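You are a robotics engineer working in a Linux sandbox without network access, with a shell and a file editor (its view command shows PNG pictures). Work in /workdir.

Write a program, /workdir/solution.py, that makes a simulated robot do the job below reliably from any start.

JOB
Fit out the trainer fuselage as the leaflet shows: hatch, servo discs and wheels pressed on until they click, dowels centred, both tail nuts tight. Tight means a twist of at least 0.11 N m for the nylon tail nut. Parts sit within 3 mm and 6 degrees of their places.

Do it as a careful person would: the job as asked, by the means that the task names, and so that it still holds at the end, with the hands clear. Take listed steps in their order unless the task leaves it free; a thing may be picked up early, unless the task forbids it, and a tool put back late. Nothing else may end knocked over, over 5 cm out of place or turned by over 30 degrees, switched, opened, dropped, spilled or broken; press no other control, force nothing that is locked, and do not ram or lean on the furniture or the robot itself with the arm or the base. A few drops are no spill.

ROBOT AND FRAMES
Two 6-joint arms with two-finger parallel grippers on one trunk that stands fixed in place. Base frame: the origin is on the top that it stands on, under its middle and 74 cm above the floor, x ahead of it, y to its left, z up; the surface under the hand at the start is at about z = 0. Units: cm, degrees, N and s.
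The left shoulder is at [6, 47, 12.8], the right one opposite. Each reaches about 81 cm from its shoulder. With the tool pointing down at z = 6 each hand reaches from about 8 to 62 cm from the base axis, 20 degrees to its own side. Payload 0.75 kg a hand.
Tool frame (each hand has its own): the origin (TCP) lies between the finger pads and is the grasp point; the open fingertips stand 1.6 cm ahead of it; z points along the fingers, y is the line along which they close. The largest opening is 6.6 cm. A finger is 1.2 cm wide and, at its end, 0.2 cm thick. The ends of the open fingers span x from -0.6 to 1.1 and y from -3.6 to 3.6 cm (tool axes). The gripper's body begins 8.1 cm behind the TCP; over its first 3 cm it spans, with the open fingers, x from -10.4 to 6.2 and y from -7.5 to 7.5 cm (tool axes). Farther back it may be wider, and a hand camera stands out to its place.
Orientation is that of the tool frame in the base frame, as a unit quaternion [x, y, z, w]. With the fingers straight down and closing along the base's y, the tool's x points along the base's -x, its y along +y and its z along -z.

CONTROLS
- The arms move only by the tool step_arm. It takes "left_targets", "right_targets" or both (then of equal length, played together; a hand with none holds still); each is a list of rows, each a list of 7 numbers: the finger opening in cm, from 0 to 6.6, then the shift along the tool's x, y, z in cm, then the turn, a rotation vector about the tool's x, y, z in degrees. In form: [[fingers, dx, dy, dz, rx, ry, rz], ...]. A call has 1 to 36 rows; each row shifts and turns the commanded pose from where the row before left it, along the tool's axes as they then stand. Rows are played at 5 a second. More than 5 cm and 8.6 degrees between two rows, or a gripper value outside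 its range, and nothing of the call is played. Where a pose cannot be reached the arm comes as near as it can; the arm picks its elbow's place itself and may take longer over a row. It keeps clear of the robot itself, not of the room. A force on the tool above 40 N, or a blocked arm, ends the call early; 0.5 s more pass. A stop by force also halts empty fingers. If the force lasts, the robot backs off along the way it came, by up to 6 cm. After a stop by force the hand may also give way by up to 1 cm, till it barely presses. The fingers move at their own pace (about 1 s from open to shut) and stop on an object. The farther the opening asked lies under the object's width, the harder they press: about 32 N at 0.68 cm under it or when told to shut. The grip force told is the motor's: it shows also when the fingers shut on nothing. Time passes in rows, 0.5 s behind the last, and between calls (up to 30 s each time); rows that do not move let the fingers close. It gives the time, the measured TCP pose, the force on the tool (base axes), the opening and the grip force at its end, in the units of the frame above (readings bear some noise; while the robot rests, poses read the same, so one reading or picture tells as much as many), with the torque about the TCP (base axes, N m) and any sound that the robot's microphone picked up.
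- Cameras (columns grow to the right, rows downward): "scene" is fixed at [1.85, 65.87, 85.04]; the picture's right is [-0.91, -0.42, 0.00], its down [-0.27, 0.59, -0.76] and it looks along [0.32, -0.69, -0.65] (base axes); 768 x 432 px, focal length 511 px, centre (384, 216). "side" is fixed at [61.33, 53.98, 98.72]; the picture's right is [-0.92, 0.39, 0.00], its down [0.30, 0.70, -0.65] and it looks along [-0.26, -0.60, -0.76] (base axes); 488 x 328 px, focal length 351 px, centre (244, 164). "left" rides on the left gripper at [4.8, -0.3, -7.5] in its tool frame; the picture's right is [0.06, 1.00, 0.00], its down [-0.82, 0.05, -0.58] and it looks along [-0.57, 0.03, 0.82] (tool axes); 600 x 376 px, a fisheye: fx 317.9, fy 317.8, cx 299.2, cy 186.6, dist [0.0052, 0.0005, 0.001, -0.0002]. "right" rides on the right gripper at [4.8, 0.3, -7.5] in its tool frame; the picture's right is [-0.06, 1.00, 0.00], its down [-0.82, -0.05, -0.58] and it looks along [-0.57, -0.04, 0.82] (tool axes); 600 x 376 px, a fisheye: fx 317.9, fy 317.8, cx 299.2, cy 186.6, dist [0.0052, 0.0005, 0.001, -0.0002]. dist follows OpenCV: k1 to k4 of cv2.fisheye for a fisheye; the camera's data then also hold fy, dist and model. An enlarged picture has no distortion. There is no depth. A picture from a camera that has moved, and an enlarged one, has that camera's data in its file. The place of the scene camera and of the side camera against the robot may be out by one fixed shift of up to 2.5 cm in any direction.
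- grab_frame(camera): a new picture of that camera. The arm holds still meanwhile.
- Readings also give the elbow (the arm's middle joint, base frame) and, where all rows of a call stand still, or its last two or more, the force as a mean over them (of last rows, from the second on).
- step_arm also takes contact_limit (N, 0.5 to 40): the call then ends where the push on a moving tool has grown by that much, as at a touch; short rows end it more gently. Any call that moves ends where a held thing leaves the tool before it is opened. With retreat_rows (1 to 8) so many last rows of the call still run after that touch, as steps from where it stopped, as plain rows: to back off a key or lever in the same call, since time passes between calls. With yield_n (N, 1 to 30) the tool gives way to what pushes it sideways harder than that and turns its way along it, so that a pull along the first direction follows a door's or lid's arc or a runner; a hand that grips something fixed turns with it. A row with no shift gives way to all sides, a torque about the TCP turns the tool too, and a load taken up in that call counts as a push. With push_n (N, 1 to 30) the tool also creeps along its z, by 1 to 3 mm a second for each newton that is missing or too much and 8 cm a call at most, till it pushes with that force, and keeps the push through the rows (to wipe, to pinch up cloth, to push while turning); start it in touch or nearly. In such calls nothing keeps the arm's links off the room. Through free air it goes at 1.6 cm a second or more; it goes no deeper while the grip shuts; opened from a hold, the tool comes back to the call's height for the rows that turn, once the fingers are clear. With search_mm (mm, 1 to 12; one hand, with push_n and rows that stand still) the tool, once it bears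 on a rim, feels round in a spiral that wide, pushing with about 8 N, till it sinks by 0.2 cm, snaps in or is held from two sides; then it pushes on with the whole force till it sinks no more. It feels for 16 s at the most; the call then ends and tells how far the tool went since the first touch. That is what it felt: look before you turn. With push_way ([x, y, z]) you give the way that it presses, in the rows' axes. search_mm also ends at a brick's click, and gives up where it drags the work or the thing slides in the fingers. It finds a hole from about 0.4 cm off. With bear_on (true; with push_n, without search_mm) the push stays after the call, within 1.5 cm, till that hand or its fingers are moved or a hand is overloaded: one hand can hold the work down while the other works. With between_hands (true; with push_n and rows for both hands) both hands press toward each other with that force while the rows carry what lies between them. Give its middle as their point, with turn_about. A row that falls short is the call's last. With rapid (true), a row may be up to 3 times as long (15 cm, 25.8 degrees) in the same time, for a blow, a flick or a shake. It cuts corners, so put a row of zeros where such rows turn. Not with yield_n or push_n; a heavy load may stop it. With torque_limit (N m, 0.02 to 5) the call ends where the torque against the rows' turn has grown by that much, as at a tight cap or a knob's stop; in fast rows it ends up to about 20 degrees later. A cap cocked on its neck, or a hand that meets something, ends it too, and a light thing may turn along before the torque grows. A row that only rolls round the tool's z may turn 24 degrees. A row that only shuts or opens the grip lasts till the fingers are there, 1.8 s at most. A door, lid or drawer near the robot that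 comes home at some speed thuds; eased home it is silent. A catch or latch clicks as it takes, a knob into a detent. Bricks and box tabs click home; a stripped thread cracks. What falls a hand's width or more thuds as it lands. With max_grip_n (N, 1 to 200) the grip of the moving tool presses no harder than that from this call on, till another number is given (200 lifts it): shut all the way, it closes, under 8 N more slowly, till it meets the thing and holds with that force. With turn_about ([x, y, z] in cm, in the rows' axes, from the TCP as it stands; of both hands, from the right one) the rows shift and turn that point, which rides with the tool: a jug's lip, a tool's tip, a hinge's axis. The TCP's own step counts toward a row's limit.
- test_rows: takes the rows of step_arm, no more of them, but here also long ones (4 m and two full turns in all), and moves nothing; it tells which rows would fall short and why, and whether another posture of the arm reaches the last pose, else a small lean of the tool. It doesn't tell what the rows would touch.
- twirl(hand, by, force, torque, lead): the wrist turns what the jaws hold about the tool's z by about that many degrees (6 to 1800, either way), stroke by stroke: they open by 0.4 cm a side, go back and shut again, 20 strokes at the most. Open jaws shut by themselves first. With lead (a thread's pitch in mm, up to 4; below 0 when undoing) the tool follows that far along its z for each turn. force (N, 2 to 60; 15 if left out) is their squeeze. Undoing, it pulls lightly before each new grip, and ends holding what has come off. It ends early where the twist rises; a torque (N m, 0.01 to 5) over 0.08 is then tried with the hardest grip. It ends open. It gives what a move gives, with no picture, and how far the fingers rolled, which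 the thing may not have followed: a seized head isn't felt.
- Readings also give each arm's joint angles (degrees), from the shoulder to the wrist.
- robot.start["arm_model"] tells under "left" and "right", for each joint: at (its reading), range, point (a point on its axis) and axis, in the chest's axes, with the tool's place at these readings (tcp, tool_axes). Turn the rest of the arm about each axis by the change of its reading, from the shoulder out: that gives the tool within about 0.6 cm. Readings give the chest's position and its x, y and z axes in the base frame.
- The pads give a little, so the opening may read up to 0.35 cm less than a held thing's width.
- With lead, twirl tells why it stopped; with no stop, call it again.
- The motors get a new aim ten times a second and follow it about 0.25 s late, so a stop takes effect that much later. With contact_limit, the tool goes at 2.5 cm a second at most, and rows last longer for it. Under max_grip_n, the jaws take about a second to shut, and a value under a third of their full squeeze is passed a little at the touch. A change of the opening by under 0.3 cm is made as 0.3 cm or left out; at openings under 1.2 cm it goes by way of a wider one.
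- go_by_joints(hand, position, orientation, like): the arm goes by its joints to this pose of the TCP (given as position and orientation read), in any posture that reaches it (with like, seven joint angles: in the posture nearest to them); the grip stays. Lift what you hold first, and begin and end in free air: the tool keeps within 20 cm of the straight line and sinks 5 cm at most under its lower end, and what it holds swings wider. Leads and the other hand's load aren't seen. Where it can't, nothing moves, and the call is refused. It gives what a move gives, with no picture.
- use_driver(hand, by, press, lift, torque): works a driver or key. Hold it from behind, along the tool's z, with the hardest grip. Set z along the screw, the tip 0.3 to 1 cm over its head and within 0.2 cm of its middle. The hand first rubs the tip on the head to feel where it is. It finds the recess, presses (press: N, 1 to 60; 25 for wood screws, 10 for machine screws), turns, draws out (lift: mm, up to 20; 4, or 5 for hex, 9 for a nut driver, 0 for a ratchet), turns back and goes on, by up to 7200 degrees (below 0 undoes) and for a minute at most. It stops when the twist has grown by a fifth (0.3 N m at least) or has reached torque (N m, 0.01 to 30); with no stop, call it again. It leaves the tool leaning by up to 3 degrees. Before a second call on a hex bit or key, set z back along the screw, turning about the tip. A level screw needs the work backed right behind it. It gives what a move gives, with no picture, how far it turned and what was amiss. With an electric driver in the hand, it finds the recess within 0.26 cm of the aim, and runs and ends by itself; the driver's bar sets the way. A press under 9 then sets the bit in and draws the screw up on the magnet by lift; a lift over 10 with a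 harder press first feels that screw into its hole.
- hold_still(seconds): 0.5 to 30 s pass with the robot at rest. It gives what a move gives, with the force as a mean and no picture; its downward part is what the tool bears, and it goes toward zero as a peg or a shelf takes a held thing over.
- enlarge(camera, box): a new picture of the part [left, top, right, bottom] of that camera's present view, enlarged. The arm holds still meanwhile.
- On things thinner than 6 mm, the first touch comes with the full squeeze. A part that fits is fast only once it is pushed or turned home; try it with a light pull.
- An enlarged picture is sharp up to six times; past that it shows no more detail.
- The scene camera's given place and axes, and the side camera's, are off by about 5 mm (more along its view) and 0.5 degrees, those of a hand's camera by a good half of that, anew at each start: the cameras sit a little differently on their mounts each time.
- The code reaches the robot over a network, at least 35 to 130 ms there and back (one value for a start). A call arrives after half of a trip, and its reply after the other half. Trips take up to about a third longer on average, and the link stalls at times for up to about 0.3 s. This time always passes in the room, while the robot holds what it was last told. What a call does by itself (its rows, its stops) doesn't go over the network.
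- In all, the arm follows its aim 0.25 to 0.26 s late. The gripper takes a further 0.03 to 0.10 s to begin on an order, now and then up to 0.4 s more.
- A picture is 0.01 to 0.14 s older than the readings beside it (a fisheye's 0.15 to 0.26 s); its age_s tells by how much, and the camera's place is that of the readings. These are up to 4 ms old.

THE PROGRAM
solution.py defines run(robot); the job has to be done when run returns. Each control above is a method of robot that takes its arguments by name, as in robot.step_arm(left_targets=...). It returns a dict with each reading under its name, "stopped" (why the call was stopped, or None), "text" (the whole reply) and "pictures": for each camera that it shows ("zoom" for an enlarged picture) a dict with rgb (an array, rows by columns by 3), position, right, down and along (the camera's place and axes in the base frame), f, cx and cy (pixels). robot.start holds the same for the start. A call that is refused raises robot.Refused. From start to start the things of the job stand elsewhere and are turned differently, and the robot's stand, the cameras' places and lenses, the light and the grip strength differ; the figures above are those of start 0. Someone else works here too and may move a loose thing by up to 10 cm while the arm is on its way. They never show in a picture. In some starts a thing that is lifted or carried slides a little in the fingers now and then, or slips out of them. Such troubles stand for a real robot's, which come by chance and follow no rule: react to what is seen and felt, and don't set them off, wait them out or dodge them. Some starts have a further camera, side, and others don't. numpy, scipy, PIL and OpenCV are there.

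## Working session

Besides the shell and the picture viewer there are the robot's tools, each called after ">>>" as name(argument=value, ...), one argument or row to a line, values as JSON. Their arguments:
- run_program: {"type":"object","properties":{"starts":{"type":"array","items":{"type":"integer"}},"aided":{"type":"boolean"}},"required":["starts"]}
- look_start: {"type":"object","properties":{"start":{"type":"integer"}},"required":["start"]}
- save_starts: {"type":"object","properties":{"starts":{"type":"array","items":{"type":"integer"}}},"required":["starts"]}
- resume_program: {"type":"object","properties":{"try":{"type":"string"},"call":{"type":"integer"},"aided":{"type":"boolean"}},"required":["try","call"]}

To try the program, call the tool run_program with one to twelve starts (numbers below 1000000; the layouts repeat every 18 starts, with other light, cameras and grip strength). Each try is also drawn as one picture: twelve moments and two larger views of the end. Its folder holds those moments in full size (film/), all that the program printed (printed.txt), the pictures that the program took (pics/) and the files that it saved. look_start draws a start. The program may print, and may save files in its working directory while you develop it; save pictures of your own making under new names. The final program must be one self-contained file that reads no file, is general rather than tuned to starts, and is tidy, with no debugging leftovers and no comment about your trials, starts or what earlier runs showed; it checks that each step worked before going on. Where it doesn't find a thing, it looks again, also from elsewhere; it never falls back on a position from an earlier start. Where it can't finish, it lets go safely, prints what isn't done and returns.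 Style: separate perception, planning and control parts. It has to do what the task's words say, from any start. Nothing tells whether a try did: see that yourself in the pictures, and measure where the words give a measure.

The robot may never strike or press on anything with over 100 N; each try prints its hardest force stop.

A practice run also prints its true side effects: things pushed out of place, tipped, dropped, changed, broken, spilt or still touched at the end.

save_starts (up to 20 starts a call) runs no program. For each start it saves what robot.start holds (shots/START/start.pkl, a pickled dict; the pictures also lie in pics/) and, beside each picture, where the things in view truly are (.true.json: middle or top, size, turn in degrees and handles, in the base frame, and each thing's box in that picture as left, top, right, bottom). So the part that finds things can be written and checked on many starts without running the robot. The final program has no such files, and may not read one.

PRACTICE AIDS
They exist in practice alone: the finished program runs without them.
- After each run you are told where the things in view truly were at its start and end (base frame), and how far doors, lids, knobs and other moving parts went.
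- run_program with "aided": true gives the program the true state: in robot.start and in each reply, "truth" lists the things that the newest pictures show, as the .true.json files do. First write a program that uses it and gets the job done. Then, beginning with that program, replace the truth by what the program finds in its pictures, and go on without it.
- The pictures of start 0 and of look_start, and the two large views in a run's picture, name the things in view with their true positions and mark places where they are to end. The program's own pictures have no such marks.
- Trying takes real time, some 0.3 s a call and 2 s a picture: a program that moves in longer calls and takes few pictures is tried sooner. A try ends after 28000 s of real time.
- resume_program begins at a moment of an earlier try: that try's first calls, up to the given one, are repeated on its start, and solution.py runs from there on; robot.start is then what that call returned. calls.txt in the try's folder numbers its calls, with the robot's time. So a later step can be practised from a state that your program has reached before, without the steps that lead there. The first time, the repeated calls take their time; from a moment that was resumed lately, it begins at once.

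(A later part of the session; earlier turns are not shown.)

```bash
cd /workdir && cat src/52_grips.py src/54_plan.py
```

```text
# ======================================================================================================
# PLANNING: how parts are held and where they go
# ======================================================================================================
MAX_OPENING, NUT_OPENING = 6.6, 2.7


class Grip:
    """A pose of the tool in a part's frame. The fingertips go `depth` past the point; they close along the part's y
    turned by `yaw`, and the tool is tilted about that line. `cost` tells how much less sure the hold is.
    With a `skew` the open fingers come at the part that many degrees off, and swing it round as they shut."""

    def __init__(self, point, yaw, tilt, width, depth=0.0, cost=0.0, skew=0):
        self.tool, self.onset = (pose(point) @ spin("z", yaw + turn) @ spin("y", 180 - tilt) @ shift(-0.3, 0, depth - 1.6)
                                 for turn in (0, skew))
        self.width, self.cost = width, cost + (tilt / 45) ** 2 + (skew / 20) ** 2
        self.open, self.loose = min(MAX_OPENING, width + 1.6 + abs(skew) / 9), min(MAX_OPENING, max(width + 0.7, 1.3))

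    def squared(self, hold):
        """The pads square a part up as they shut: it stays off its due pose only along them and about the line between them."""
        twist = pose_twist(inverse(PADS) @ hold @ self.onset @ PADS) * [1, 0, 1, 0, 1, 0]
        return PADS @ twist_pose(twist) @ inverse(PADS) @ inverse(self.tool)


def upright_grips(point, yaw, width, steepest=45, cost=0.0, skew=0):
    """Grips from above, either way round, with the lowest corner of the fingertips at the point's height."""
    return [Grip(point + 0.5 * abs(np.sin(np.radians(tilt))) * UP, yaw + turn, tilt, width, 0, cost, skew)
            for turn in (0, 180) for tilt in np.arange(-steepest, steepest + 1, 7.5)]


def tailplane_grips():
    """Across the chord, near either tip."""
    return [Grip((x, side * y, 0.3), yaw, tilt, width, depth, cost + 0.75 - depth)
            for x, y, width, cost in ((-0.62, 9.5, 5.95, 0), (-0.75, 11, 5.7, 0.5)) for side in (1, -1) for yaw in (90, 270)
            for tilt in (-30, -15, 0, 15, 30) for depth in (0.75, 0.15)]


def fin_grips():
    """By its faces, at one of three heights; or, with less of a hold, by an end of its foot."""
    faces = [(-0.5, 4, 0, 0), (-1.8, 7.5, 0.5, 0), *((-2, 9.3, 1, skew) for skew in (0, -22, 22, -40, 40))]
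    return ([grip for x, z, cost, skew in faces for grip in upright_grips((x, 0, z), 0, FIN_THICKNESS, 60, cost, skew)]
            + [Grip((0, side * 3.3, 0.3), 90 + turn, side * way * tilt, 4.0, 0, 4)
               for side in (1, -1) for turn, way in ((0, -1), (180, 1)) for tilt in (22.5, 30, 37.5, 45, 52.5)])


def nut_grip(tilt):
    """The lowest corner of the fingertips stays just above the nut's foot, and passes it the more the tool leans."""
    sine, cosine = np.sin(np.radians(tilt)), np.cos(np.radians(tilt))
    return Grip((0.5 * sine * abs(sine), 0, 0.75), 0, tilt, 1.8, (0.52 - 0.5 * abs(sine)) / cosine)


GRIPS = {
    TANK: upright_grips((0, 0, 2.4), 0, 4.0),
    HATCH: upright_grips((0, 0, 1.15), 0, 1.6) + upright_grips((0, 0, 1.15), 90, 3.4, 37.5, 0.3),
    PACK: upright_grips((0, 0, 1.9), 90, 3.0),
    RECEIVER: upright_grips((0, 0, 1.0), 90, 2.8),
    SERVO: upright_grips((0, 0, 2.75), 90, 2.0),
    DISC: upright_grips((0, 0, 0.15), 0, 2.4, 30),
    DOWEL: [Grip((0, 5.2, 0), 270, tilt, 0.6, 0.5) for tilt in range(0, 61, 10)],
    TAILPLANE: tailplane_grips(),
    FIN: fin_grips(),
    NUT: [nut_grip(tilt) for tilt in range(-60, 61, 5)],
    WHEEL: [Grip((0, 0, 0), 90, tilt, 2 * WHEEL_RADIUS, 0.2) for tilt in (-16, -8, *range(0, 13, 2), 16)]
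    + [Grip((0, 0, 0), 0, 0, 2 * WHEEL_HALF_WIDTH, -0.5)],
}
GRIPS = {kind: [grip for grip in grips if Room(kind.solids).gap(moved_balls(grip.tool, BODY_BALLS), 1) > 0.4]
         for kind, grips in GRIPS.items()}
POKES = [grip for yaw in range(0, 180, 15) for z, cost in ((-0.25, 0), (0.15, 1)) for grip in upright_grips((0, 0, z), yaw, 0, 45, cost)]


def likenesses(kind):
    """The turns of a round part after which it is as it was."""
    if kind in (DOWEL, WHEEL):
        return np.array([spin("z", flip) @ spin("y", roll) for flip in (0, 180) for roll in range(-72, 73, 3 if kind is WHEEL else 72)])
    return np.array([spin("z", turn) for turn in range(0, 360, 360 if kind.period else 15)])


class Gate:
    """A narrow place that a part enters when it is `before` short of its seat. It finds its way in if its `points`
    come within `capture` of their places; with a `pivot` it can only be swung about that."""

    def __init__(self, before, capture, points=((0, 0, 0),), pivot=None):
        self.before, self.capture, self.points, self.pivot = before, capture, np.array(points, float), pivot


class Seat:
    """A part's place. It is in the open from `clear` before it, goes in along `way` through a gate and perhaps a
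    `second` one, and may have to be pressed, with up to `clicks` newtons, till it clicks. It is let go `short` of its place."""

    def __init__(self, name, kind, position, gate, clear, way=-UP, clicks=0, short=0.0, second=None):
        self.name, self.kind, self.pose, self.way = name, kind, pose(position), np.array(way, float)
        self.gate, self.second, self.depth, self.clear, self.clicks, self.short = gate, second, gate.before, clear, clicks, short

    @classmethod
    def spot(cls, kind, where):
        """A place to put a part down for a while."""
        seat = cls("spot", kind, (0, 0, 0), Gate(0, 0.4), 2.5)
        seat.pose = where
        return seat

    def before(self, distance):
        return pose(-distance * self.way)

    def shortfall(self, where):
        """How far a part at this pose has yet to go along the way, and how far it is off to the side."""
        apart = apply(self.pose, self.kind.centre) - apply(where, self.kind.centre)
        return apart @ self.way, np.linalg.norm(np.cross(apart, self.way))

    def holds(self, where):
        """Whether a part at this pose is at least partly in."""
        short, aside = self.shortfall(where)
        return -1 - self.depth < short < self.depth - 0.2 and aside < 0.35


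def ends(x, y):
    return (x, y, 0), (-x, -y, 0)


SERVO_SEAT, DOWEL_TIP = TRAY - FLANGE, [(0, -DOWEL_HALF_LENGTH, 0)]
SEATS = [
    Seat("tank", TANK, (-6.85, 0, BAY_FLOOR), Gate(0.7, 0.3, ends(4, 0)), 5.8),
    Seat("hatch", HATCH, (-6.25, 0, RIM - 0.48), Gate(0.48, 0.15, ends(5, 0)), 2.5, clicks=32),
    Seat("battery pack", PACK, (POCKETS[0][0], 0, 9.6), Gate(1.8, 0.2, ends(0, 2.5)), 4.3),
    Seat("receiver", RECEIVER, (POCKETS[1][0], 0, 10.6), Gate(0.8, 0.13, ends(0, 2)), 3.3),
    *[Seat(f"servo {n}", SERVO, (POCKETS[n + 1][0], 0, SERVO_SEAT), Gate(FLANGE, 0.13, ends(0, 2)), 5.0) for n in (1, 2, 3)],
    *[Seat(f"servo disc {n}", DISC, (POCKETS[n + 1][0], SHAFT_Y, SERVO_SEAT + 3.8), Gate(0.4, 0.1), 2.0, clicks=29)
      for n in (1, 2, 3)],
    *[Seat(f"{name} dowel", DOWEL, (x, 0, DOWEL_HEIGHT), Gate(DOWEL_HALF_LENGTH + 4, 0.11, DOWEL_TIP), 11.5, (0, -1, 0),
           second=Gate(DOWEL_HALF_LENGTH - 3.6, 0.11, DOWEL_TIP, (0, 1.6, 0))) for name, x in zip(("front", "rear"), DOWEL_HOLES)],
    Seat("tailplane", TAILPLANE, (STUD_X, 0, TAIL_SEAT), Gate(STUD_TOP - TAIL_SEAT, 0.13, ends(0, STUD_Y)), 3.8),
    Seat("fin", FIN, (STUD_X, 0, TAIL_SEAT + 0.6), Gate(STUD_TOP - TAIL_SEAT - 0.6, 0.13, ends(0, STUD_Y)), 3.2),
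    *[Seat(f"{name} tail nut", NUT, (STUD_X, side * STUD_Y, TAIL_SEAT + 1), Gate(STUD_TOP - TAIL_SEAT - 1, 0.11), 2.8, short=0.35)
      for name, side in zip(SIDES, (1, -1))],
    *[Seat(f"{name} wheel", WHEEL, (AXLE_X, side * (COLLAR_Y + WHEEL_HALF_WIDTH), AXLE_Z),
           Gate(AXLE_END - COLLAR_Y, 0.13, [(0, -side * WHEEL_HALF_WIDTH, 0)]), 2.5, (0, -side, 0), clicks=32)
      for name, side in (("right", -1), ("left", 1))],
]
AXLES = [seat for seat in SEATS if seat.kind is WHEEL]


class Aims:
    """Small offsets at which a gate may truly lie; each try that fails makes those near it less likely."""

    def __init__(self, seat, gate, count=300):
        self.way, self.gate, entry = seat.way, gate, seat.before(gate.before) @ seat.pose
        self.points, across = apply(entry, gate.points), 1 - np.abs(seat.way)
        if gate.pivot is None:
            centre, spread = self.points.mean(0), np.r_[0.11 * across, np.radians(0.9) * seat.way * (len(self.points) > 1)]
        else:
            centre, spread = apply(entry, gate.pivot), np.radians(1.2) * np.eye(6)[5]
        twists = np.vstack([np.zeros(6), RANDOM.normal(size=(count, 6)) * spread])
        self.offsets = [pose(centre) @ twist_pose(twist) @ pose(-centre) for twist in twists]
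        self.places, self.chances = np.array([apply(offset, self.points) for offset in self.offsets]), np.ones(count + 1)

    def reach(self, places):
        apart = np.linalg.norm(np.cross(self.places - places[..., None, :, :], self.way), axis=-1).max(-1)
        return 1 / (1 + (apart / self.gate.capture) ** 4)

    def best(self):
        return self.offsets[np.argmax(self.reach(self.places) @ self.chances) if self.chances.min() < 1 else 0]

    def rule_out(self, offset):
        self.chances *= 1 - 0.85 * self.reach(apply(offset, self.points))


# ======================================================================================================
# PLANNING: grasps, views and routes
# ======================================================================================================
PARKED = {"left": np.array([0, -28, 104, 0, 100, 0.0]), "right": np.array([15, -28, 104, 0, 100, 0.0])}
SKINS = {kind: skin(kind.solids, 0.4 + kind.radius / 15) for kind in KIT}


class Trouble(Exception):
    """Something did not go as planned."""


class Stopped(Trouble):
    """The robot ended a move early."""


class OutOfReach(Trouble):
    def __init__(self):
        super().__init__("out of reach")


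class Plan:
    """A hand and a grip, with the poses that the part is deemed to have where it lies and where it goes."""

    def __init__(self, cost, side, grip, thing, lying, seat, seated):
        self.cost, self.side, self.grip = cost, side, grip
        self.thing, self.lying, self.seat, self.seated = thing, lying, seat, seated

    def pick(self, back=0.0):
        return self.lying @ self.grip.onset @ shift(z=-back)

    def put(self):
        return self.seated @ self.grip.tool


def approach_distance(kind, grip):
    """How far the tool has to draw back for its fingertips to be well clear of the part."""
    points = apply(inverse(grip.onset), SKINS[kind][:, :3])
    return 1.6 - points[np.abs(points[:, 0]) < 2, 2].min() + 2.5


def touching_distance(room, tool, balls, way):
    """How far back along a way a tool has to be for it only just to touch something."""
    back = 4.0
    for step in 2 * 0.5 ** np.arange(8):
        back += step if room.gap(moved_balls(pose(-back * way) @ tool, balls), 0.1) <= 0 else -step
    return back


class Planner:
    def __init__(self, calibration, scene):
        self.calibration, self.scene, self.setbacks = calibration, scene, []

    def trunk(self, margin=0.0):
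        """The robot's mast and the feet of its arms."""
        rods = [((0, 0), 5.8, 9), ((0, 0), 2.6, 110)]
        rods += [(arm.shoulder[:2], *size) for arm in self.calibration.arms.values() for size in ((11.3, 7.5), (8.5, 15))]
        return placed([rod(radius + margin, "z", centre, (0, top + margin), "black", sides=16) for centre, radius, top in rods],
                      inverse(self.calibration.fuselage))

    def room(self, without=None, table=0.0, stands=True):
        """Everything in the way; the table may be deemed lower."""
        return Room(placed(BENCH[:1], shift(z=table)) + BENCH[1:] + FUSELAGE.solids + self.scene.solids(without, stands) + self.trunk())

    def slack(self, side, tools):
        """Degrees left to the joints' limits; the elbow's nearness to the end wall counts as such a limit."""
        arm, joints = self.calibration.arms[side], self.calibration.joints(side, tools)
        way, raised = np.radians(joints[..., 0] - heading(self.calibration.fuselage)), np.radians(joints[..., 1])
        reach = np.minimum(*[(30 * np.sin(raised) + ahead * np.cos(raised)) * np.cos(way) for ahead in (0, 6)])
        room = apply(inverse(self.calibration.fuselage), arm.shoulder)[0] + reach - 2 * np.abs(np.sin(way)) - 4.2 - END_WALL
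        return np.fmin(arm.slack(joints), 3 + 8 * (room - 0.3))

    def costs(self, room, stations, openings, least):
        """For each hand the cost of each row of tool poses, by their nearness to joint limits, things and setbacks."""
        slack = {side: self.slack(side, stations).min(-1) for side in SIDES}
        tightness, trunk = np.full(len(stations), np.inf), Room(self.trunk(1.5))
        for index in np.nonzero(np.maximum(*slack.values()) > 3)[0]:
            gap = 1.0
            for tool in stations[index]:
                gap = room.hand_gap(tool, openings[index], gap) if gap > least else gap
            if gap > least:
                tightness[index] = 3 * (1 - gap) ** 3 + 6 * trunk.hand_gap(stations[index, 0], openings[index], 0) ** 2
        costs = {side: tightness + np.where(s > 3, (np.maximum(28 - s, 0) / 11) ** 2, np.inf) for side, s in slack.items()}
        for side, tool in self.setbacks:
            costs[side] += 3 * np.exp(-np.sum(((stations[:, 0] - tool) * [2, 2, 2, 0.25]) ** 2, axis=(1, 2)))
        return costs

    def grip_costs(self, kind, where, room, stations, opening, least):
        """For each hand and grip, the cost and the best of the poses that the part may be deemed to have."""
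        poses, grips = where @ likenesses(kind), GRIPS[kind]
        tools = np.array([stations(like, grip) for grip in grips for like in poses])
        costs = self.costs(room, tools, np.repeat([opening(grip) for grip in grips], len(poses)), least)
        steep = np.degrees(np.arccos(np.clip(-tools[:, 0, 2, 2], -1, 1))) / 90
        costs = {side: (cost + steep ** 2).reshape(len(grips), -1) for side, cost in costs.items()}
        return {side: (cost.min(1), poses[cost.argmin(1)]) for side, cost in costs.items()}

    def pick_costs(self, thing, where):
        backs = {grip: approach_distance(thing.kind, grip) for grip in GRIPS[thing.kind]}
        stations = lambda like, grip: [*(like @ grip.onset @ shift(z=-back) for back in (0, 1.5, backs[grip])),
                                       shift(z=3) @ like @ grip.onset]
        return self.grip_costs(thing.kind, where, self.room(thing, table=-0.8), stations, lambda grip: grip.open, 0.1)

    def seat_costs(self, seat):
        if seat in AXLES:
            entry = lambda like, grip: [seat.before(seat.depth) @ like @ grip.tool]
            costs = self.grip_costs(WHEEL, seat.pose, self.room(), entry, lambda grip: grip.width, -0.6)
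            hub_free = [grip.width > WHEEL_RADIUS for grip in GRIPS[WHEEL]]
            return {side: (np.where(hub_free, cost, np.inf), poses) for side, (cost, poses) in costs.items()}
        stations = lambda like, grip: [*(seat.before(before) @ like @ grip.tool for before in (seat.short, seat.depth, seat.clear)),
                                       seat.before(seat.short) @ like @ grip.tool @ shift(z=-2.5)]
        return self.grip_costs(seat.kind, seat.pose, self.room(table=-0.8), stations, lambda grip: grip.loose, -0.12)

    @staticmethod
    def join(thing, picks, seat, seats):
        """The best way to take a thing to a seat with one grip."""
        plans = [Plan(picks[side][0][n] + seats[side][0][n] + grip.cost, side, grip, thing, picks[side][1][n], seat, seats[side][1][n])
                 for side in SIDES for n, grip in enumerate(GRIPS[thing.kind])]
        return min(plans, key=lambda plan: plan.cost)

    def choose(self, things, seat):
        """The best plan for one of these things; it may take the thing to another spot for a new grip first."""
        seats, picks = self.seat_costs(seat), {thing: self.pick_costs(thing, thing.pose) for thing in things}
        best = min((self.join(thing, picks[thing], seat, seats) for thing in things), key=lambda plan: plan.cost)
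        if best.cost > 9:
            thing = min(things, key=lambda t: min(cost.min() for cost, _ in picks[t].values()))
            best = self.relay(thing, seat, best.cost - 3) or best
        return best if np.isfinite(best.cost) else None

    def relay(self, thing, seat, least=np.inf):
        """A plan to move a thing to a spot from which it is easily taken to its seat."""
        picks, seats, best = self.pick_costs(thing, thing.pose), self.seat_costs(seat), None
        enough = 2.5 + sum(min(cost.min() for cost, _ in costs.values()) for costs in (picks, seats))
        for spot in self.free_spots(thing, 30):
            first = self.join(thing, picks, spot, self.seat_costs(spot))
            if first.cost < least:
                total = first.cost + self.join(thing, self.pick_costs(thing, spot.pose), seat, seats).cost
                if total < least:
                    best, least = first, total
            if least < enough:
                break
        return best

    def covered(self, seat):
        """The loose things that will be hard to get at once a seat above them is filled."""
        roof = Room(placed(seat.kind.solids, shift(z=-seat.pose[2, 3]) @ seat.pose))
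        return [thing for thing in self.scene.loose
                if thing.kind is not seat.kind and roof.gap(moved_balls(thing.pose, SKINS[thing.kind]), 6) < 6]

    def free_spots(self, thing, count):
        """Places on the table or, for a thing that comes on a stand, those that others like it have left."""
        if thing.kind.stand:
            return [Seat.spot(thing.kind, trace.pose) for trace in self.scene.traces
                    if trace.kind is thing.kind and not any(trace.overlaps(other) for other in self.scene.loose)]
        room, spots = self.room(thing, table=-9), []
        for number, (x, y, turn) in enumerate(RANDOM.uniform((-35, 11, -70), (10, 32, 70), (20 * count, 3))):
            spot, gap = Seat.spot(thing.kind, shift(x, y) @ spin("z", turn)), 3 if number < 10 * count else 1.5
            if len(spots) < count and room.gap(moved_balls(spot.pose, SKINS[thing.kind]), gap) >= gap:
                spots.append(spot)
        return spots

    def nudge(self, thing, seat):
        """How the right hand's shut fingertips can swing one end of the tailplane a step round on its stand, to where there
        is room to grip it: their first and last poses, and the pose that the tailplane is then due to have."""
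        seats, room, plate, stands = self.seat_costs(seat), self.room(thing), Room(thing.solids()), Room(self.scene.stands)
        swung = lambda end, distance: (thing.pose @ shift(y=-end * RIB_Y) @ spin("z", -end * np.degrees(distance / (RIB_Y + 10)))
                                       @ shift(y=end * RIB_Y))
        steady = lambda where: all(stands.gap(moved_balls(where, np.array([[x, 0, -1.65, 0]])), 1) < 0 for x in (-1.5, 0.8))
        options = [(self.join(thing, self.pick_costs(thing, swung(end, distance)), seat, seats).cost + 0.5 * abs(distance), end, distance)
                   for end in (1, -1) for distance in (-3.6, -2.6, -1.6, 1.6, 2.6, 3.6, 4.6) if steady(swung(end, distance))]
        for cost, end, distance in sorted(options):
            way, step, stations = np.sign(distance) * thing.pose[:3, 0], min(abs(distance), 2.2), []
            for poke in POKES:
                tool = thing.pose @ shift(y=10 * end) @ poke.tool
                touch = pose(-touching_distance(plate, tool, hand_balls(0), way) * way) @ tool
                stations.append([pose(move) @ touch for move in (-0.35 * way, step * way + 0.15 * UP, 3 * UP - 0.35 * way)])
            costs = self.costs(room, np.array(stations), np.zeros(len(POKES)), 0.2)["right"] + [poke.cost for poke in POKES]
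            if np.isfinite(cost + costs.min()):
                return *stations[costs.argmin()][:2], swung(end, np.sign(distance) * step)
        raise Trouble("it lies where no hand can get at it")

    def swings(self, nut, seat):
        """Clockwise strokes that there is room for round a nut, the best first: the hand, its tool poses, and which of
        these is best to come in by."""
        room, found = self.room(nut), []
        for side, grip in itertools.product(SIDES, GRIPS[NUT]):
            tools = np.array([shift(z=0.1) @ seat.pose @ spin("z", -yaw) @ grip.tool for yaw in range(0, 360, 5)])
            joints = self.calibration.joints(side, tools)
            smooth = np.abs(joints - np.roll(joints, 1, 0)).max(1) < 14
            free = [fine and room.hand_gap(tool, NUT_OPENING, 0.3) > 0.2 for tool, fine in zip(tools, smooth & (self.slack(side, tools) > 4))]
            counts = [min(np.argmin(np.roll(free, -first)), 25) for first in range(len(tools))]
            if max(counts) > 4:
                found.append((max(counts) - 3 * grip.cost, side, np.roll(tools, -np.argmax(counts), 0)[:max(counts)]))
        for _, side, tools in sorted(found, key=lambda option: -option[0]):
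            slacks = self.slack(side, tools @ shift(z=-2.5))
            yield side, tools, np.argmax([min(slack / 20, room.hand_gap(tool, NUT_OPENING, 1)) for tool, slack in zip(tools, slacks)])

    def margin(self, room, side, tool, opening):
        """How far the hand is from things or, by a like measure, from the arm's limits."""
        reach = min(0.55, (self.slack(side, tool) + 8) / 45)
        return room.gap(moved_balls(tool, FINE_BODY_BALLS), room.gap(moved_balls(tool, hand_balls(opening, FINE_FINGER_BALLS)), reach))

    def poise(self, room, side, tool, point, opening, like, spread):
        """Turns a tool about one of its points, no more than is needed to give it room. The search begins with turns
        of about `spread` degrees from the pose `like`."""
        leaning = lambda turn: tool @ pose(point) @ pose(turn=turn_matrix(np.radians(turn))) @ pose(-point)
        cost = lambda turn: np.sum((turn / (60, 50, 40)) ** 2) - self.margin(room, side, leaning(turn), opening)
        turns = np.degrees(turn_vector(inverse(tool) @ like)) + spread * RANDOM.normal(size=(8 * spread ** 2, 3))
        turn = min(turns, key=cost)
        for size in (2, -1):
            simplex = turn + size * np.vstack([np.zeros(3), turn_matrix(RANDOM.normal(size=3))])
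            turn = minimize(cost, turn, method="Nelder-Mead", options=dict(initial_simplex=simplex, xatol=0.15, fatol=0.01)).x
        return leaning(turn)

    def view(self, point, distance, sides=SIDES):
        """A hand and a tool pose whose camera looks down on a point."""
        room, options = self.room(), []
        for side in sides:
            outward = point - apply(inverse(self.calibration.fuselage), self.calibration.arms[side].shoulder)
            for swing, tilt, share in itertools.product((0, -45, 45, -90, 90), range(-10, 51, 10), (1, 0.8)):
                turn = spin("z", np.degrees(np.arctan2(outward[1], outward[0])) + swing) @ spin("y", 180 - tilt)
                tool = pose(point) @ turn @ shift(-4.8, 0, 7.5 - share * distance)
                slack = self.slack(side, tool)
                if slack > 5:
                    options.append(((tilt / 30) ** 2 + abs(swing) / 90 + 4 * (1 - share) + 5 / slack, side, tool))
        for _, side, tool in sorted(options, key=lambda option: option[0]):
            if self.gap(room, side, self.calibration.joints(side, tool), hand_balls(MAX_OPENING), 2.5) >= 2.5:
                return side, tool
        raise Trouble("no view of that place")

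    def gap(self, room, side, joints, balls, most):
        links = self.calibration.links(side, joints)
        most = room.gap(moved_balls(links[-1], balls), most)
        return room.gap(arm_balls(links), room.gap(moved_balls(links[-1], BODY_BALLS), most))

    def freest(self, room, side, start, ways, balls):
        """The first of these ways from pose to pose that takes the hand no nearer to things, or else the best of them."""
        now, ranks = min(self.gap(room, side, self.calibration.joints(side, start), balls, 1) - 0.1, 0.6), []
        for way in ways:
            poses = [blend(first, last, share) for first, last in zip([start, *way], way) for share in (0.25, 0.5, 0.75, 1)]
            path = self.calibration.joints(side, np.array(poses))
            if self.calibration.arms[side].slack(path).min() > -4:
                ranks.append((min(self.gap(room, side, joints, balls, now) for joints in path), way))
                if ranks[-1][0] >= now:
                    return way
        return max(ranks, key=lambda rank: rank[0], default=(0, [start]))[1]

    def lift(self, side, tool, balls, thing):
        """Straight up or, from under something, a little way up and then out to a side."""
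        ways = [[(0, 0, 3.5)], [(0, 0, 2.5)], [(0, 0, 1.5)]]
        ways[2:2] = [[(0, 0, 0.7), (x, y, 0.8), (x, y, 3)] for x, y, _ in circling(UP, np.repeat([1.5, 3], 8), 45)]
        return self.freest(self.room(thing, -9, False), side, tool, [[pose(move) @ tool for move in way] for way in ways], balls)

    def withdrawal(self, side, tool, balls, distance):
        ways = [[goal] for share in (1, 0.6, 0.3) for goal in (tool @ shift(z=-share * distance), shift(z=share * distance) @ tool)]
        return self.freest(self.room(), side, tool, ways, balls)

    def route(self, side, start, goal, balls, without=None):
        """Joint readings from start to goal by a few corners; the margin to things grows from both ends."""
        room, arm = self.room(without), self.calibration.arms[side]
        ends = [(joints, self.gap(room, side, joints, balls, 3)) for joints in (start, goal)]

        def free(first, last, margin):
            count = int(arm.sweep(first, last) / 1.2) + 2
            for joints in np.linspace(first, last, count)[np.argsort(np.arange(count) * 0.618 % 1)]:
                wanted = min(margin, *(gap - 0.15 + 0.08 * margin * arm.sweep(joints, end) for end, gap in ends))
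                if self.gap(room, side, joints, balls, wanted) < wanted - 1e-6:
                    return False
            return True

        def branches(path, margin):
            end = path[-1]
            moves = [np.array([0, -lift, fold * lift, 0, (1 - fold) * lift * level, 0])
                     for lift in (5, 10, 17, 25, 35) for fold, level in ((0, 0), (0.5, 0), (0, 1))]
            moves += list(RANDOM.normal((0, -12, 0, 0, 0, 0), (9, 8, 12, 8, 12, 12), (70, 6)) * np.linspace(1, 0.2, 70)[:, None])
            found = (path + [end + move] for move in moves
                     if arm.slack(end + move) > min(3, arm.slack(end)) and free(end, end + move, margin))
            return list(itertools.islice(found, 12))

        trees = [[start]], [[goal]]
        for margin, afresh in ((2.5, True), (1.5, True), (0.8, True), (0.3, True), (0.3, False), (0.3, False)):
            if afresh and free(start, goal, margin):
                return [start, goal]
            trees = [tree[:1] + [longer for path in (tree[:1] if afresh else tree[-3:]) for longer in branches(path, margin)]
                     for tree in trees]
            pairs = sorted(itertools.product(*trees), key=lambda p: sum(map(arm.sweep, p[0] + p[1][::-1], p[0][1:] + p[1][::-1])))
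            for first, last in pairs[::1 + len(pairs) // 300]:
                if free(first[-1], last[-1], margin):
                    return first + last[::-1]
        raise Trouble("no free route")
```

```bash
cd /workdir && ls; ls runs | tail -15; cat dev/state.py dev/trace.py dev/resight.py dev/full.py dev/pr.py; cat /tmp/th2.py
```

```text
__pycache__
body.py
build.sh
dev
devlib.py
montage.py
pics
runs
shots
solution.py
src
start0
v
030_start5
030_start6
030_start7
031_start19
031_start20
031_start21
031_start22
031_start23
031_start24
031_start25
031_start26
031_start27
031_start28
031_start29
031_start30
exec(open('/workdir/dev/show.py').read().split("if __name__")[0])
exec(open('/workdir/dev/why.py').read())
import io,zlib
def job_at(L,name,which=-1):
    c=[l for l in L if l['kind']=='checkpoint' and l['name']==name][which]
    u=pickle.Unpickler(io.BytesIO(zlib.decompress(c['data']))); shared={**{k.name:k for k in KIT},**{'seat '+s.name:s for s in SEATS},'robot':None}
    u.persistent_load=lambda k: globals()[k[6:]] if k.startswith('class ') else shared[k]
    return u.load()
def tilt(T): return np.degrees(np.arccos(-T[2,2]))


# ---------------------------------------------------------------- development trace
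import pickle, time, traceback
np.set_printoptions(precision=2, suppress=True, linewidth=220)
LOG = []
def _wrap(cls, name, after):
    inner = getattr(cls, name)
    def outer(self, *a, **k):
        r = inner(self, *a, **k)
        after(self, r, *a, **k)
        return r
    setattr(cls, name, outer)
def _caller(n=3):
    return "/".join(f.name for f in traceback.extract_stack()[-n - 6:-2] if f.name not in ("outer", "<lambda>", "_caller", "<module>"))
_hand_play = Hand.play
def _play(h, poses, **k):
    try: _hand_play(h, poses, **k)
    finally:
        LOG.append(dict(kind="play", by=_caller(), side=h.side, n=len(poses), options=k, joints=h.joints, aim=h.arm.solve(poses[-1] if poses else h.command), ways=h.ways.copy(),
                    tool=h.tool, fingers=h.fingers, reply={a: b for a, b in h.reply.items() if a != "pictures"}))
Hand.play = _play
def _homed(h, r, goal, way, before, *a, **k):
    LOG.append(dict(kind="homed", miss=h.miss(pose(-before * way) @ goal, (0.3, 0, 1.6)), t=h.reply["t"]))
_wrap(Hand, "creep", _homed)
_sight_init = Sight.__init__
def _init(self, cal, side, data, opening):
    _sight_init(self, cal, side, data, opening)
    self.number = sum(l["kind"] == "sight" for l in LOG)
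    LOG.append(dict(kind="sight", by=_caller(), side=side, number=self.number, data={**data, "rgb": cv2.imencode(".png", data["rgb"])[1]}, opening=opening,
                    state=cal.state.copy(), covariance=cal.covariance.copy(), camera=self.camera, truth=list(TRUTH)))
Sight.__init__ = _init
_fit = fit
def fit(pictures, solids, guess, covariance, others=(), count=450):
    r = _fit(pictures, solids, guess, covariance, others, count)
    by = _caller()
    if "candidates" not in by and "notice" not in by:
        name = next((k.name for k in [FUSELAGE, *KIT] if k.solids is solids), "fingers")
        LOG.append(dict(kind="fit", by=by, name=name, guess=guess, prior=covariance, pose=r.pose, covariance=r.covariance, quality=r.quality, count=r.count,
                        surprise=r.surprise, sight=sum(l["kind"] == "sight" for l in LOG) - 1))
    return r
_print = print
def print(*a):
    LOG.append(dict(kind="print", text=" ".join(str(np.round(x, 2)) if isinstance(x, float) else str(x) for x in a)))
    if any(w in LOG[-1]["text"] for w in ("TROUBLE", "FAILED", "NOT ", "Traceback", "Error", "real", "strokes", "done", "Done", "dragged")): _print(LOG[-1]["text"][:900])
import io, base64, zlib
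CALLS = [0]
class Counted:
    def __init__(self, robot): self.robot, self.start, self.Refused = robot, robot.start, robot.Refused
    def __getattr__(self, name):
        def call(**k):
            CALLS[0] += 1
            r = getattr(self.robot, name)(**k)
            if name not in ("step_arm", "enlarge", "go_by_joints"):
                LOG.append(dict(kind="call", name=name, args=k, reply={a: b for a, b in r.items() if a != "pictures"}))
            if r.get("truth"): TRUTH[:] = r["truth"]
            return r
        return call
TRUTH = []
def _shared():
    return {**{k.name: k for k in KIT}, **{"seat " + s.name: s for s in SEATS}}
def checkpoint(job, name):
    out = io.BytesIO(); p = pickle.Pickler(out); ids = {id(v): k for k, v in _shared().items()}; ids[id(job.robot)] = "robot"
    p.persistent_id = lambda o: ids.get(id(o)) or ("class " + o.__name__ if isinstance(o, type) and globals().get(o.__name__) is o and o.__module__ == __name__ else None)
    replies = {h: h.reply for h in job.hands.values()}
    for h in replies: h.reply = {a: b for a, b in h.reply.items() if a != "pictures"}
    p.dump(job)
    LOG.append(dict(kind="checkpoint", name=name, call=CALLS[0], data=zlib.compress(out.getvalue())))
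def restore(robot, data=None):
    u = pickle.Unpickler(io.BytesIO(zlib.decompress(data or base64.b64decode(CHECKPOINT)))); shared = {**_shared(), "robot": robot}
    u.persistent_load = lambda k: globals()[k[6:]] if k.startswith("class ") else shared[k]
    return u.load()
_fit_part = Job.fit_part
def _checked(job, seat):
    checkpoint(job, seat.name)
    return _fit_part(job, seat)
Job.fit_part = _checked
_run = run
def run(robot):
    began = time.time()
    import threading, ctypes
    me, done = threading.get_ident(), threading.Event()
    def watchdog():
        last, since = None, time.time()
        while not done.wait(5):
            if CALLS[0] != last: last, since = CALLS[0], time.time()
            if time.time() - began > globals().get("TIME_LIMIT", 900) or time.time() - since > 300:
                ctypes.pythonapi.PyThreadState_SetAsyncExc(ctypes.c_ulong(me), ctypes.py_object(TimeoutError))
    threading.Thread(target=watchdog, daemon=True).start()
    CALLS[0] = globals().get("FIRST_CALL", 0)
    try:
        globals().get("experiment", _run)(Counted(robot))
    except Exception:
        print(traceback.format_exc()[-700:])
    done.set()
    print("real", round(time.time() - began), "cpu", round(time.process_time()))
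    pickle.dump(LOG, open("log.pkl", "wb"))
_hand_send = Hand.send
def _send(h, joints):
    before = h.joints.copy()
    try: _hand_send(h, joints)
    finally: LOG.append(dict(kind="send", by=_caller(), side=h.side, aim=joints, before=before, joints=h.joints.copy(), ways=h.ways.copy(), bias=h.bias.copy(), lag=h.lag(joints, h.ways), tool=h.tool, t=h.reply["t"], force=h.reply[h.side + "_force"]))
Hand.send = _send
exec(open('/workdir/dev/state.py').read())
def resight(L,n,job):
    s=[l for l in L if l['kind']=='sight'][n]; cal=job.calibration
    cal.state,cal.covariance=s['state'].copy(),s['covariance'].copy()
    data={**s['data'],'rgb':cv2.imdecode(s['data']['rgb'],1)}
    cal.postures[s['side']]=cal.arms[s['side']].solve(Picture(data).camera@inverse(cal.drawn_mounts[s['side']]))
    return Sight(cal,s['side'],data,s['opening'])
def job_before(L,i):
    c=[l for l in L[:i] if l['kind']=='checkpoint'][-1]
    job=job_at([c],c['name'])
    for t in job.scene.loose+job.scene.fitted: pass
    return job
TIME_LIMIT = 4200
import sys,glob,pickle,re
for d in sorted(glob.glob(f'/workdir/runs/{sys.argv[1]}*')):
    try: L=pickle.load(open(d+'/log.pkl','rb'))
    except Exception as e: print(d,e); continue
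    print('=====',d.split('/')[-1]); n=-1; t=0
    for i,l in enumerate(L):
        if l['kind']=='sight': n+=1
        if l['kind']=='play': t=l['reply']['t']
        if l['kind']=='print' and re.search(sys.argv[2] if len(sys.argv)>2 else '',l['text']): print(f'{i} s{n} t{t:.0f}',re.sub(r' +',' ',l['text'])[:220])
exec(open('/workdir/dev/resight.py').read())
def tip_rise(s, tip):
    rises=np.linspace(-1.5,1.5,121)
    points=tip+np.stack(np.broadcast_arrays(np.array([[-0.07],[0],[0.07]]),0,rises+0.21),-1)
    px=s.picture.project(apply(inverse(s.camera),points))
    c=np.log(s.picture.read(px,0.8).mean(0)+15); red=c[:,0]-c[:,1]
    return rises,red,px[1],c
ims=[]
mode=sys.argv[1]
for r in sys.argv[2:]:
    L=load(r); count=0
    for i,l in enumerate(L):
        if l['kind']=='sight' and (('thread' in l['by']) if mode=='t' else 'enter' in l['by']):
            n=l['number']; name=[c for c in L[:i] if c['kind']=='checkpoint'][-1]['name']
            if 'dowel' not in name: continue
            count+=1
            if count>4: continue
            job=job_before(L,i); seat=[s for s in SEATS if s.name==name][0]
            s=resight(L,n,job); s.fix_on_fuselage(job.scene.solids())
            h=[c for c in L[:i+3] if c['kind']=='fit' and c['name']=='dowel'][-1]
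            where=s.camera@h['pose']
            if where[1,1]<0: where=where@spin('z',180)
            if mode=='t':
                guess=shift(y=where[1,3])@seat.pose
                cov=doubt([.03,.04,.03],[1.5,.01,1.5],shift(seat.pose[0,3],3.8,DOWEL_HEIGHT))
                where=s.measure(Thing(DOWEL,guess),cov,job.scene.solids([t for t in job.scene.loose if t.kind is DOWEL][0])).pose
            tip=apply(where,(0,-5.8,0)); rises,red,px,c=tip_rise(s,tip)
            x0,y0=(px[60]-[14,30]).astype(int); k=4
            crop=cv2.resize(np.pad(s.picture.rgb,((60,60),(60,60),(0,0)))[y0+60:y0+120,x0+60:x0+88],None,fx=k,fy=k,interpolation=cv2.INTER_CUBIC)
            plot=np.full((240,70,3),255,np.uint8)
            for v in (0,.2,.4,.6): cv2.line(plot,(int(v*100),0),(int(v*100),239),(200,200,200))
            for p,v,cc in zip(px,red,c):
                cv2.circle(plot,(int(v*100),int((p[1]-y0+.5)*k)),1,(255,0,0),-1); cv2.circle(plot,(int((cc[1]-cc[2])*100),int((p[1]-y0+.5)*k)),0,(0,130,0),-1)
            for p in px[::20]: cv2.circle(crop,tuple(((p-[x0,y0]+.5)*k).astype(int)),1,(0,0,255),-1)
            im=np.ascontiguousarray(np.hstack([crop,plot[:,::-1]])[::-1,::-1]); cv2.putText(im,f'{r[-2:]}:{n}',(0,14),0,.45,(0,0,0),1); ims.append(im)
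sheet(ims,f'/workdir/v/{mode}.png',10,1,rot=False)
```

```bash
cd /workdir && cat dev/x3.py dev/starts.py dev/crop.py dev/show.py dev/plantest.py dev/common.py; cat /tmp/d1.py
```

```text
TIME_LIMIT = 1900
def experiment(robot):
    n = start_number(robot)
    job = Job(robot); job.survey()
    todo = {5: (16, 17), 2: (16, 17, 12), 6: (12, 13, 16), 1: (12, 13, 14, 15), 3: (12, 13, 14, 15), 0: (12, 13, 14, 15), 11: (12, 13, 14, 15)}.get(n, (10, 11, 16, 17))
    for i in todo:
        try: job.do_step(SEATS[i]); print(SEATS[i].name, "done at", job.hands["left"].reply["t"], job.hands["right"].reply["t"])
        except Trouble as e: print(SEATS[i].name, "FAILED", e); break
    job.clear_hands()
STARTS = {(np.float64(53.3), np.float64(71.9), np.float64(85.9)): 3, (np.float64(-16.6), np.float64(52.2), np.float64(93.0)): 8, (np.float64(7.1), np.float64(56.3), np.float64(94.8)): 5, (np.float64(59.0), np.float64(47.2), np.float64(98.7)): 17, (np.float64(58.1), np.float64(65.7), np.float64(84.4)): 9, (np.float64(-48.1), np.float64(67.3), np.float64(97.8)): 2, (np.float64(-12.4), np.float64(53.0), np.float64(98.1)): 11, (np.float64(33.0), np.float64(72.5), np.float64(84.7)): 13, (np.float64(-28.7), np.float64(66.4), np.float64(119.5)): 6, (np.float64(62.0), np.float64(50.9), np.float64(100.0)): 14, (np.float64(-22.8), np.float64(45.9), np.float64(101.2)): 7, (np.float64(1.8), np.float64(65.9), np.float64(85.0)): 0, (np.float64(-32.2), np.float64(66.7), np.float64(72.2)): 10, (np.float64(-8.8), np.float64(90.2), np.float64(117.2)): 15, (np.float64(60.7), np.float64(68.5), np.float64(78.3)): 12, (np.float64(-11.0), np.float64(62.8), np.float64(88.4)): 16, (np.float64(-5.7), np.float64(70.9), np.float64(72.4)): 4, (np.float64(-7.7), np.float64(64.0), np.float64(85.2)): 1}
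def start_number(robot):
    return min(STARTS.items(), key=lambda kv: np.linalg.norm(np.array(kv[0]) - robot.start['pictures']['scene']['position']))[1]
exec(open('/workdir/dev/show.py').read().split("if __name__")[0])
# crop.py RUN x0 y0 x1 y1 scale n...
L=load(sys.argv[1]); x0,y0,x1,y1,k=map(int,sys.argv[2:7]); ims=[]; ims2=[]
for n in map(int,sys.argv[7:]):
    p=pic(L,n); s=[l for l in L if l['kind']=='sight'][n]
    raw=np.ascontiguousarray(p.rgb[::-1,::-1])[y0:y1,x0:x1]; big=cv2.resize(raw,None,fx=k,fy=k,interpolation=cv2.INTER_CUBIC); ov=big.copy()
    last={l['name']:l for l in L if l['kind']=='fit' and l['sight']==n}
    first=[l for l in L if l['kind']=='fit' and l['sight']==n and l['name']!='fuselage'][:1]
    for l,col in [(l,(0,160,0) if l['name']=='fuselage' else (0,0,255)) for l in last.values()]+[(l,(255,0,255)) for l in first]:
        sol=KN[l['name']].solids if l['name'] in KN else finger_shape(s['opening'])
        o=Outline(p,placed(sol,l['pose']),6000 if l['name']=='fuselage' else 700); H,W=p.rgb.shape[:2]
        for q in o.pixels: cv2.circle(ov,(int((W-1-q[0]-x0+.5)*k),int((H-1-q[1]-y0+.5)*k)),1,col,-1)
    cv2.putText(big,str(n),(5,20),0,.7,(255,255,0),2); ims.append(big); ims2.append(ov)
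sheet(ims+ims2,'/workdir/v/a.png',len(ims),1,rot=False)
exec(open('/workdir/dev/common.py').read())
KN={k.name:k for k in [FUSELAGE,*KIT]}
def load(r):
    d=sorted(glob.glob(f'/workdir/runs/{r}*'),key=len)[0]; return pickle.load(open(d+'/log.pkl','rb'))
def pic(L,n):
    s=[l for l in L if l['kind']=='sight'][n]; return Picture({**s['data'],'rgb':cv2.imdecode(s['data']['rgb'],1)})
def overlay(L,n,gamma=0.8):
    p=pic(L,n); s=[l for l in L if l['kind']=='sight'][n]; img=(255*(p.rgb/255.)**gamma).astype(np.uint8)
    for l in L:
        if l['kind']=='fit' and l['sight']==n:
            sol=KN[l['name']].solids if l['name'] in KN else finger_shape(s['opening'])
            img=draw(p,placed(sol,l['pose']),img=img,count=300,col=(255,0,255) if l['name']!='fuselage' else (0,255,0))
    img=np.ascontiguousarray(img[::-1,::-1]); cv2.putText(img,str(n),(5,20),0,.7,(255,255,0),2); return img
def text(L,a=0,b=9999):
    for i,l in enumerate(L):
        if not a<=i<b: continue
        by='/'.join(l.get('by','').split('/')[-3:])
        if l['kind']=='play':
            r=l['reply']; s=l['side']; T=l['tool']
            print(i,f"t{r['t']} {s[0]} {by} n{l['n']}",l['options'] or '','tip',apply(T,[.3,0,1.6]),'lag',l['joints']-l['aim'],''.join('-+'[int(w>0)] for w in l['ways']),'F',np.array(r[s+'_force']),f"o{r[s+'_gripper_width']}",r['stopped'] or '',r.get('heard') or '')
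        elif l['kind']=='fit':
            d=inverse(l['guess'])@l['pose']; c=KN[l['name']].centre if l['name'] in KN and l['name']!='fuselage' else inverse(l['guess'])[:3,:]@[0,0,12,1]
            print(i,f"  fit s{l['sight']} {l['name']} q{l['quality']:.2f} n{l['count']} s{l['surprise']:.1f} d",apply(d,c)-c,np.degrees(turn_vector(d)))
        elif l['kind']=='send': print(i,f"t{l['t']} send",'cmd',(l['aim']-l['lag'])[:3],'aim',l['aim'][:3],'err',l['joints']-l['aim'],''.join('-+'[int(w>0)] for w in l['ways']),'bias',l['bias'][:3],'tip',apply(l['tool'],[.3,0,1.6]))
        elif l['kind']=='checkpoint': print(i,'==',l['name'],'call',l['call'])
        elif l['kind']=='call': print(i,l['name'],l['args'],l['reply']['text'][:l['reply']['text'].find('t: ')][:400],l['reply'].get('heard'))
        elif l['kind']=='homed': print(i,'  homed',l['miss'])
        elif l['kind']=='print': print(i,'>>',l['text'][:200])
if __name__=='__main__':
    L=load(sys.argv[1])
    if len(sys.argv)>2 and sys.argv[2]=='p': 
        ns=list(map(int,sys.argv[3:])); sheet([overlay(L,n) for n in ns],'/workdir/v/a.png',3 if len(ns)!=4 else 2,1 if len(ns)<=6 else .8,rot=False)
    else: text(L,*map(int,sys.argv[2:]))
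exec(open('/workdir/dev/common.py').read())
KN={k.name:k for k in KIT}
WHEELS={6:[(13,18,-12),(21,16,-12)],7:[(12,24,-25),(20,20,-25)],0:[(13,26,22),(21,29,22)],1:[(5,26,23),(13,29,23)],2:[(12,18,37),(19,24,37)],3:[(14,27,-21),(6,30,-21)],4:[(16,26,153),(24,22,153)],5:[(7,28,29),(14,32,29)],9:[(13,20,21),(21,24,21)],10:[(7,30,-4),(15.6,29.4,-4)],11:[(12,15,5),(21,16,5)],13:[(13,18,-12),(21,16,-12)],14:[(14,18,10),(23,19,10)]}
def world(n):
    cal=Calibration(startof(n)); cal.state[:2]=ORIGIN[n]; sc=Scene()
    sc.loose=[Thing(NAMES[t['name']],inverse(fusof(n))@truepose(t)) for t in truthof(n)]+[Thing(WHEEL,shift(x,y,3.05)@spin('z',h)) for x,y,h in WHEELS.get(n,[])]
    sc.stands=[s for t in sc.loose for s in placed(t.kind.stand,t.pose)]
    return cal,sc,Planner(cal,sc)
def tilt(T): return np.degrees(np.arccos(-T[2,2]))
if __name__=='__main__':
  for n in map(int,sys.argv[1:]):
    cal,sc,pl=world(n); o=[]; t0=time.time(); tr=0
    for seat in SEATS:
        for k in range(3):
            things=[t for t in sc.loose if t.kind is seat.kind]
            if not things: break
            p=pl.choose(things,seat)
            if p is None: o.append(seat.name+" NONE"); break
            T=p.seated@p.grip.tool; t1=time.time()
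            try: r=pl.route(p.side,cal.joints(p.side,shift(z=2.5)@p.pick()),cal.joints(p.side,p.seat.before(p.seat.clear)@T),np.vstack([hand_balls(p.grip.width),moved_balls(inverse(p.grip.tool),SKINS[seat.kind])]),p.thing)
            except Trouble: o.append('NOROUTE')
            tr+=time.time()-t1
            o.append(f"{seat.name[:2]}{'' if p.seat is seat else '>'}{p.side[0].upper()}{tilt(T):.0f}:{p.cost:.0f}"); p.thing.pose=p.seated; sc.traces.append(Thing(seat.kind,p.lying))
            if p.seat is seat: sc.loose.remove(p.thing); sc.fitted.append(p.thing); break
    print(n,ORIGIN[n],' '.join(o),f'{time.time()-t0:.0f}s/{tr:.0f}s',flush=True)
import sys,glob,pickle,time,json,os
from PIL import Image
for f in sorted(glob.glob('/workdir/src/*.py')): exec(compile(open(f).read(),f,'exec'))
np.set_printoptions(precision=2,suppress=True,linewidth=220)
def draw(pic,solids,others=(),col=(255,0,255),img=None,count=900):
    img=pic.rgb.copy() if img is None else img
    o=Outline(pic,list(solids)+placed(others,np.eye(4),False),count)
    for p,k in zip(o.pixels,o.known):
        x,y=np.rint(p).astype(int); img[y,x]=col if k else (0,255,255)
    return img
def sheet(ims,out,cols=3,scale=1,rot=True):
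    if os.path.exists(out): os.remove(out)
    ims=[np.ascontiguousarray(i[::-1,::-1]) if rot else i for i in ims]
    h=max(i.shape[0] for i in ims); w=max(i.shape[1] for i in ims); rows=(len(ims)+cols-1)//cols
    M=np.zeros((rows*h,cols*w,3),np.uint8)
    for k,i in enumerate(ims): M[k//cols*h:k//cols*h+i.shape[0],k%cols*w:k%cols*w+i.shape[1]]=i
    if scale!=1: M=cv2.resize(M,None,fx=scale,fy=scale,interpolation=cv2.INTER_AREA)
    Image.fromarray(M).save(out)
class NS(dict):
    __getattr__=dict.__getitem__
def rtool(r,h): return pose(r[h+'_position'],Rotation.from_quat(r[h+'_orientation']).as_matrix())
def bundle(build,P,sig,pics,poses,widths,pose_doubt=(1,3),others=None,prior_poses=None,verbose=True):
    "poses: camera<-model for each picture (list of lists of pictures allowed)"
    P=NS(P); P0=dict(P); names=[n for n in P if sig.get(n,sig['*'])>0]; sg=np.array([sig.get(n,sig['*']) for n in names]); poses=list(poses)
    for width in widths:
        sol=build(P); base=[s.points for s in sol]; off=np.r_[0,np.cumsum([len(b) for b in base])]; B=np.vstack(base)
        D=np.array([(np.vstack([s.points for s in build(NS({**P,n:P[n]+1e-4}))])-B)/1e-4 for n in names])
        A=[];E=[];W=[]
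        for k,(pl,T) in enumerate(zip(pics,poses)):
            pl=pl if isinstance(pl,list) else [pl]; Js=[];es=[];ws=[]
            for pic in pl:
                o=Outline(pic,placed(sol,T)+(placed(others[k],np.eye(4),False) if others else []),1500)
                if len(o.points)<5: continue
                d=D[:,off[o.source[:,0]]+o.source[:,1]]*(1-o.share)[:,None]+D[:,off[o.source[:,0]]+o.source[:,2]]*o.share[:,None]
                Jp=np.einsum('nij,ij->in',d,o.gradient()@T[:3,:3]); sc=1 if width<4 else 2
                Js.append(np.c_[Jp,o.jacobian()]); es.append(Evidence(o,int(3*width/sc+3),sc)); ws.append(o.weight)
            ev=es[0]; ev.offsets,ev.scores=np.vstack([e.offsets for e in es]),np.vstack([e.scores for e in es])
            A.append(np.vstack(Js)); E.append(ev); W.append(np.concatenate(ws))
        n=len(names); N=n+6*len(pics); x=np.zeros(N)
        for it in range(6):
            H=np.zeros((N,N)); g=np.zeros(N); H[:n,:n]=np.diag(1/sg**2); g[:n]=np.array([P0[m]-P[m] for m in names])/sg**2; q=[]
            for k in range(len(pics)):
                ix=np.r_[np.arange(n),n+6*k+np.arange(6)]
                offs,mer=E[k].match(A[k]@x[ix],np.full(len(A[k]),width)); w=W[k]*mer/(width**2+1)
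                H[np.ix_(ix,ix)]+=A[k].T@(A[k]*w[:,None]); g[ix]+=A[k].T@(w*offs)
                if prior_poses:
                    I=np.linalg.inv(prior_poses[k][1]); H[np.ix_(ix[n:],ix[n:])]+=I; g[ix[n:]]+=I@pose_twist(prior_poses[k][0]@inverse(poses[k]))
                else: H[ix[n:],ix[n:]]+=1/np.diag(doubt(*pose_doubt))
                q.append(mer@W[k]/W[k].sum())
            x=np.linalg.solve(H,g)
        for m,d in zip(names,x): P[m]+=d
        poses=[twist_pose(x[n+6*k:n+6*k+6])@T for k,T in enumerate(poses)]
    sd=np.sqrt(np.diag(np.linalg.inv(H)))
    if verbose:
        print('quality',np.array(q)); print(', '.join(f'{m}={P[m]:.3f}'+(f'(±{s:.2f})' if s>0.02 else '') for m,s in zip(names,sd)))
    return P,poses
def survey(n):
    f=glob.glob(f'/workdir/runs/01[34]_start{n}/log.pkl')
    return pickle.load(open(f[0],'rb')) if f else None
def startof(n): return pickle.load(open(f'/workdir/shots/{n}/start.pkl','rb'))
def truthof(n):
    out={}
    for f in glob.glob(f'/workdir/shots/{n}/pics/*.true.json'):
        for t in json.load(open(f))['things']: out[(t['name'],*t['centre'])]=t
    return list(out.values())
ORIGIN={0:(44,2.5),1:(39,7.5),2:(39,17.5),3:(39,17.5),4:(44,2.5),5:(44,12.5),6:(39,17.5),7:(39,12.5),8:(39,17.5),9:(44,12.5),10:(44,12.5),11:(44,12.5),12:(44,12.5),13:(39,17.5),14:(44,17.5),15:(44,12.5),16:(39,17.5),17:(44,12.5)}
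NAMES={'fuel tank':TANK,'receiver pack':PACK,'radio receiver':RECEIVER,'tray servo':SERVO,'wing dowel':DOWEL,'tailplane':TAILPLANE,'tail fin':FIN,'tank hatch':HATCH,'servo disc':DISC,'nylon tail nut':NUT}
def truepose(t):
    k=NAMES[t['name']]; R=spin('z',t['yaw']+180); c=apply(R,k.centre); return shift(t['centre'][0]-c[0],t['centre'][1]-c[1])@R@k.rests[0]
def fusof(n): return shift(*ORIGIN[n%18])@spin('z',90)
exec(open('/workdir/dev/resight.py').read())
for n in range(19,31):
    L=load(f'031_start{n}'); job=job_at(L,'tank',0); k=n%18
    tr=[(inverse(fusof(k))@truepose(t))[:3,3] for t in truthof(k) if 'dowel' in t['name']]
    o=[]
    for t in job.scene.loose:
        if t.kind is DOWEL:
            e=min((t.pose[:3,3]-p for p in tr),key=np.linalg.norm); o.append(str(e@t.pose[:3,:3]))
    o.append('| located')
    for i,l in enumerate(L):
        if l['kind']=='fit' and l['name']=='dowel' and 'locate' in l['by']:
            s=[x for x in L if x['kind']=='sight'][l['sight']]; P=s['camera']@l['pose']
            e=min((P[:3,3]-p for p in tr),key=np.linalg.norm); o.append(f"s{l['sight']}"+str(e@P[:3,:3])+f"q{l['quality']:.2f}")
    print(n,' '.join(o))
```

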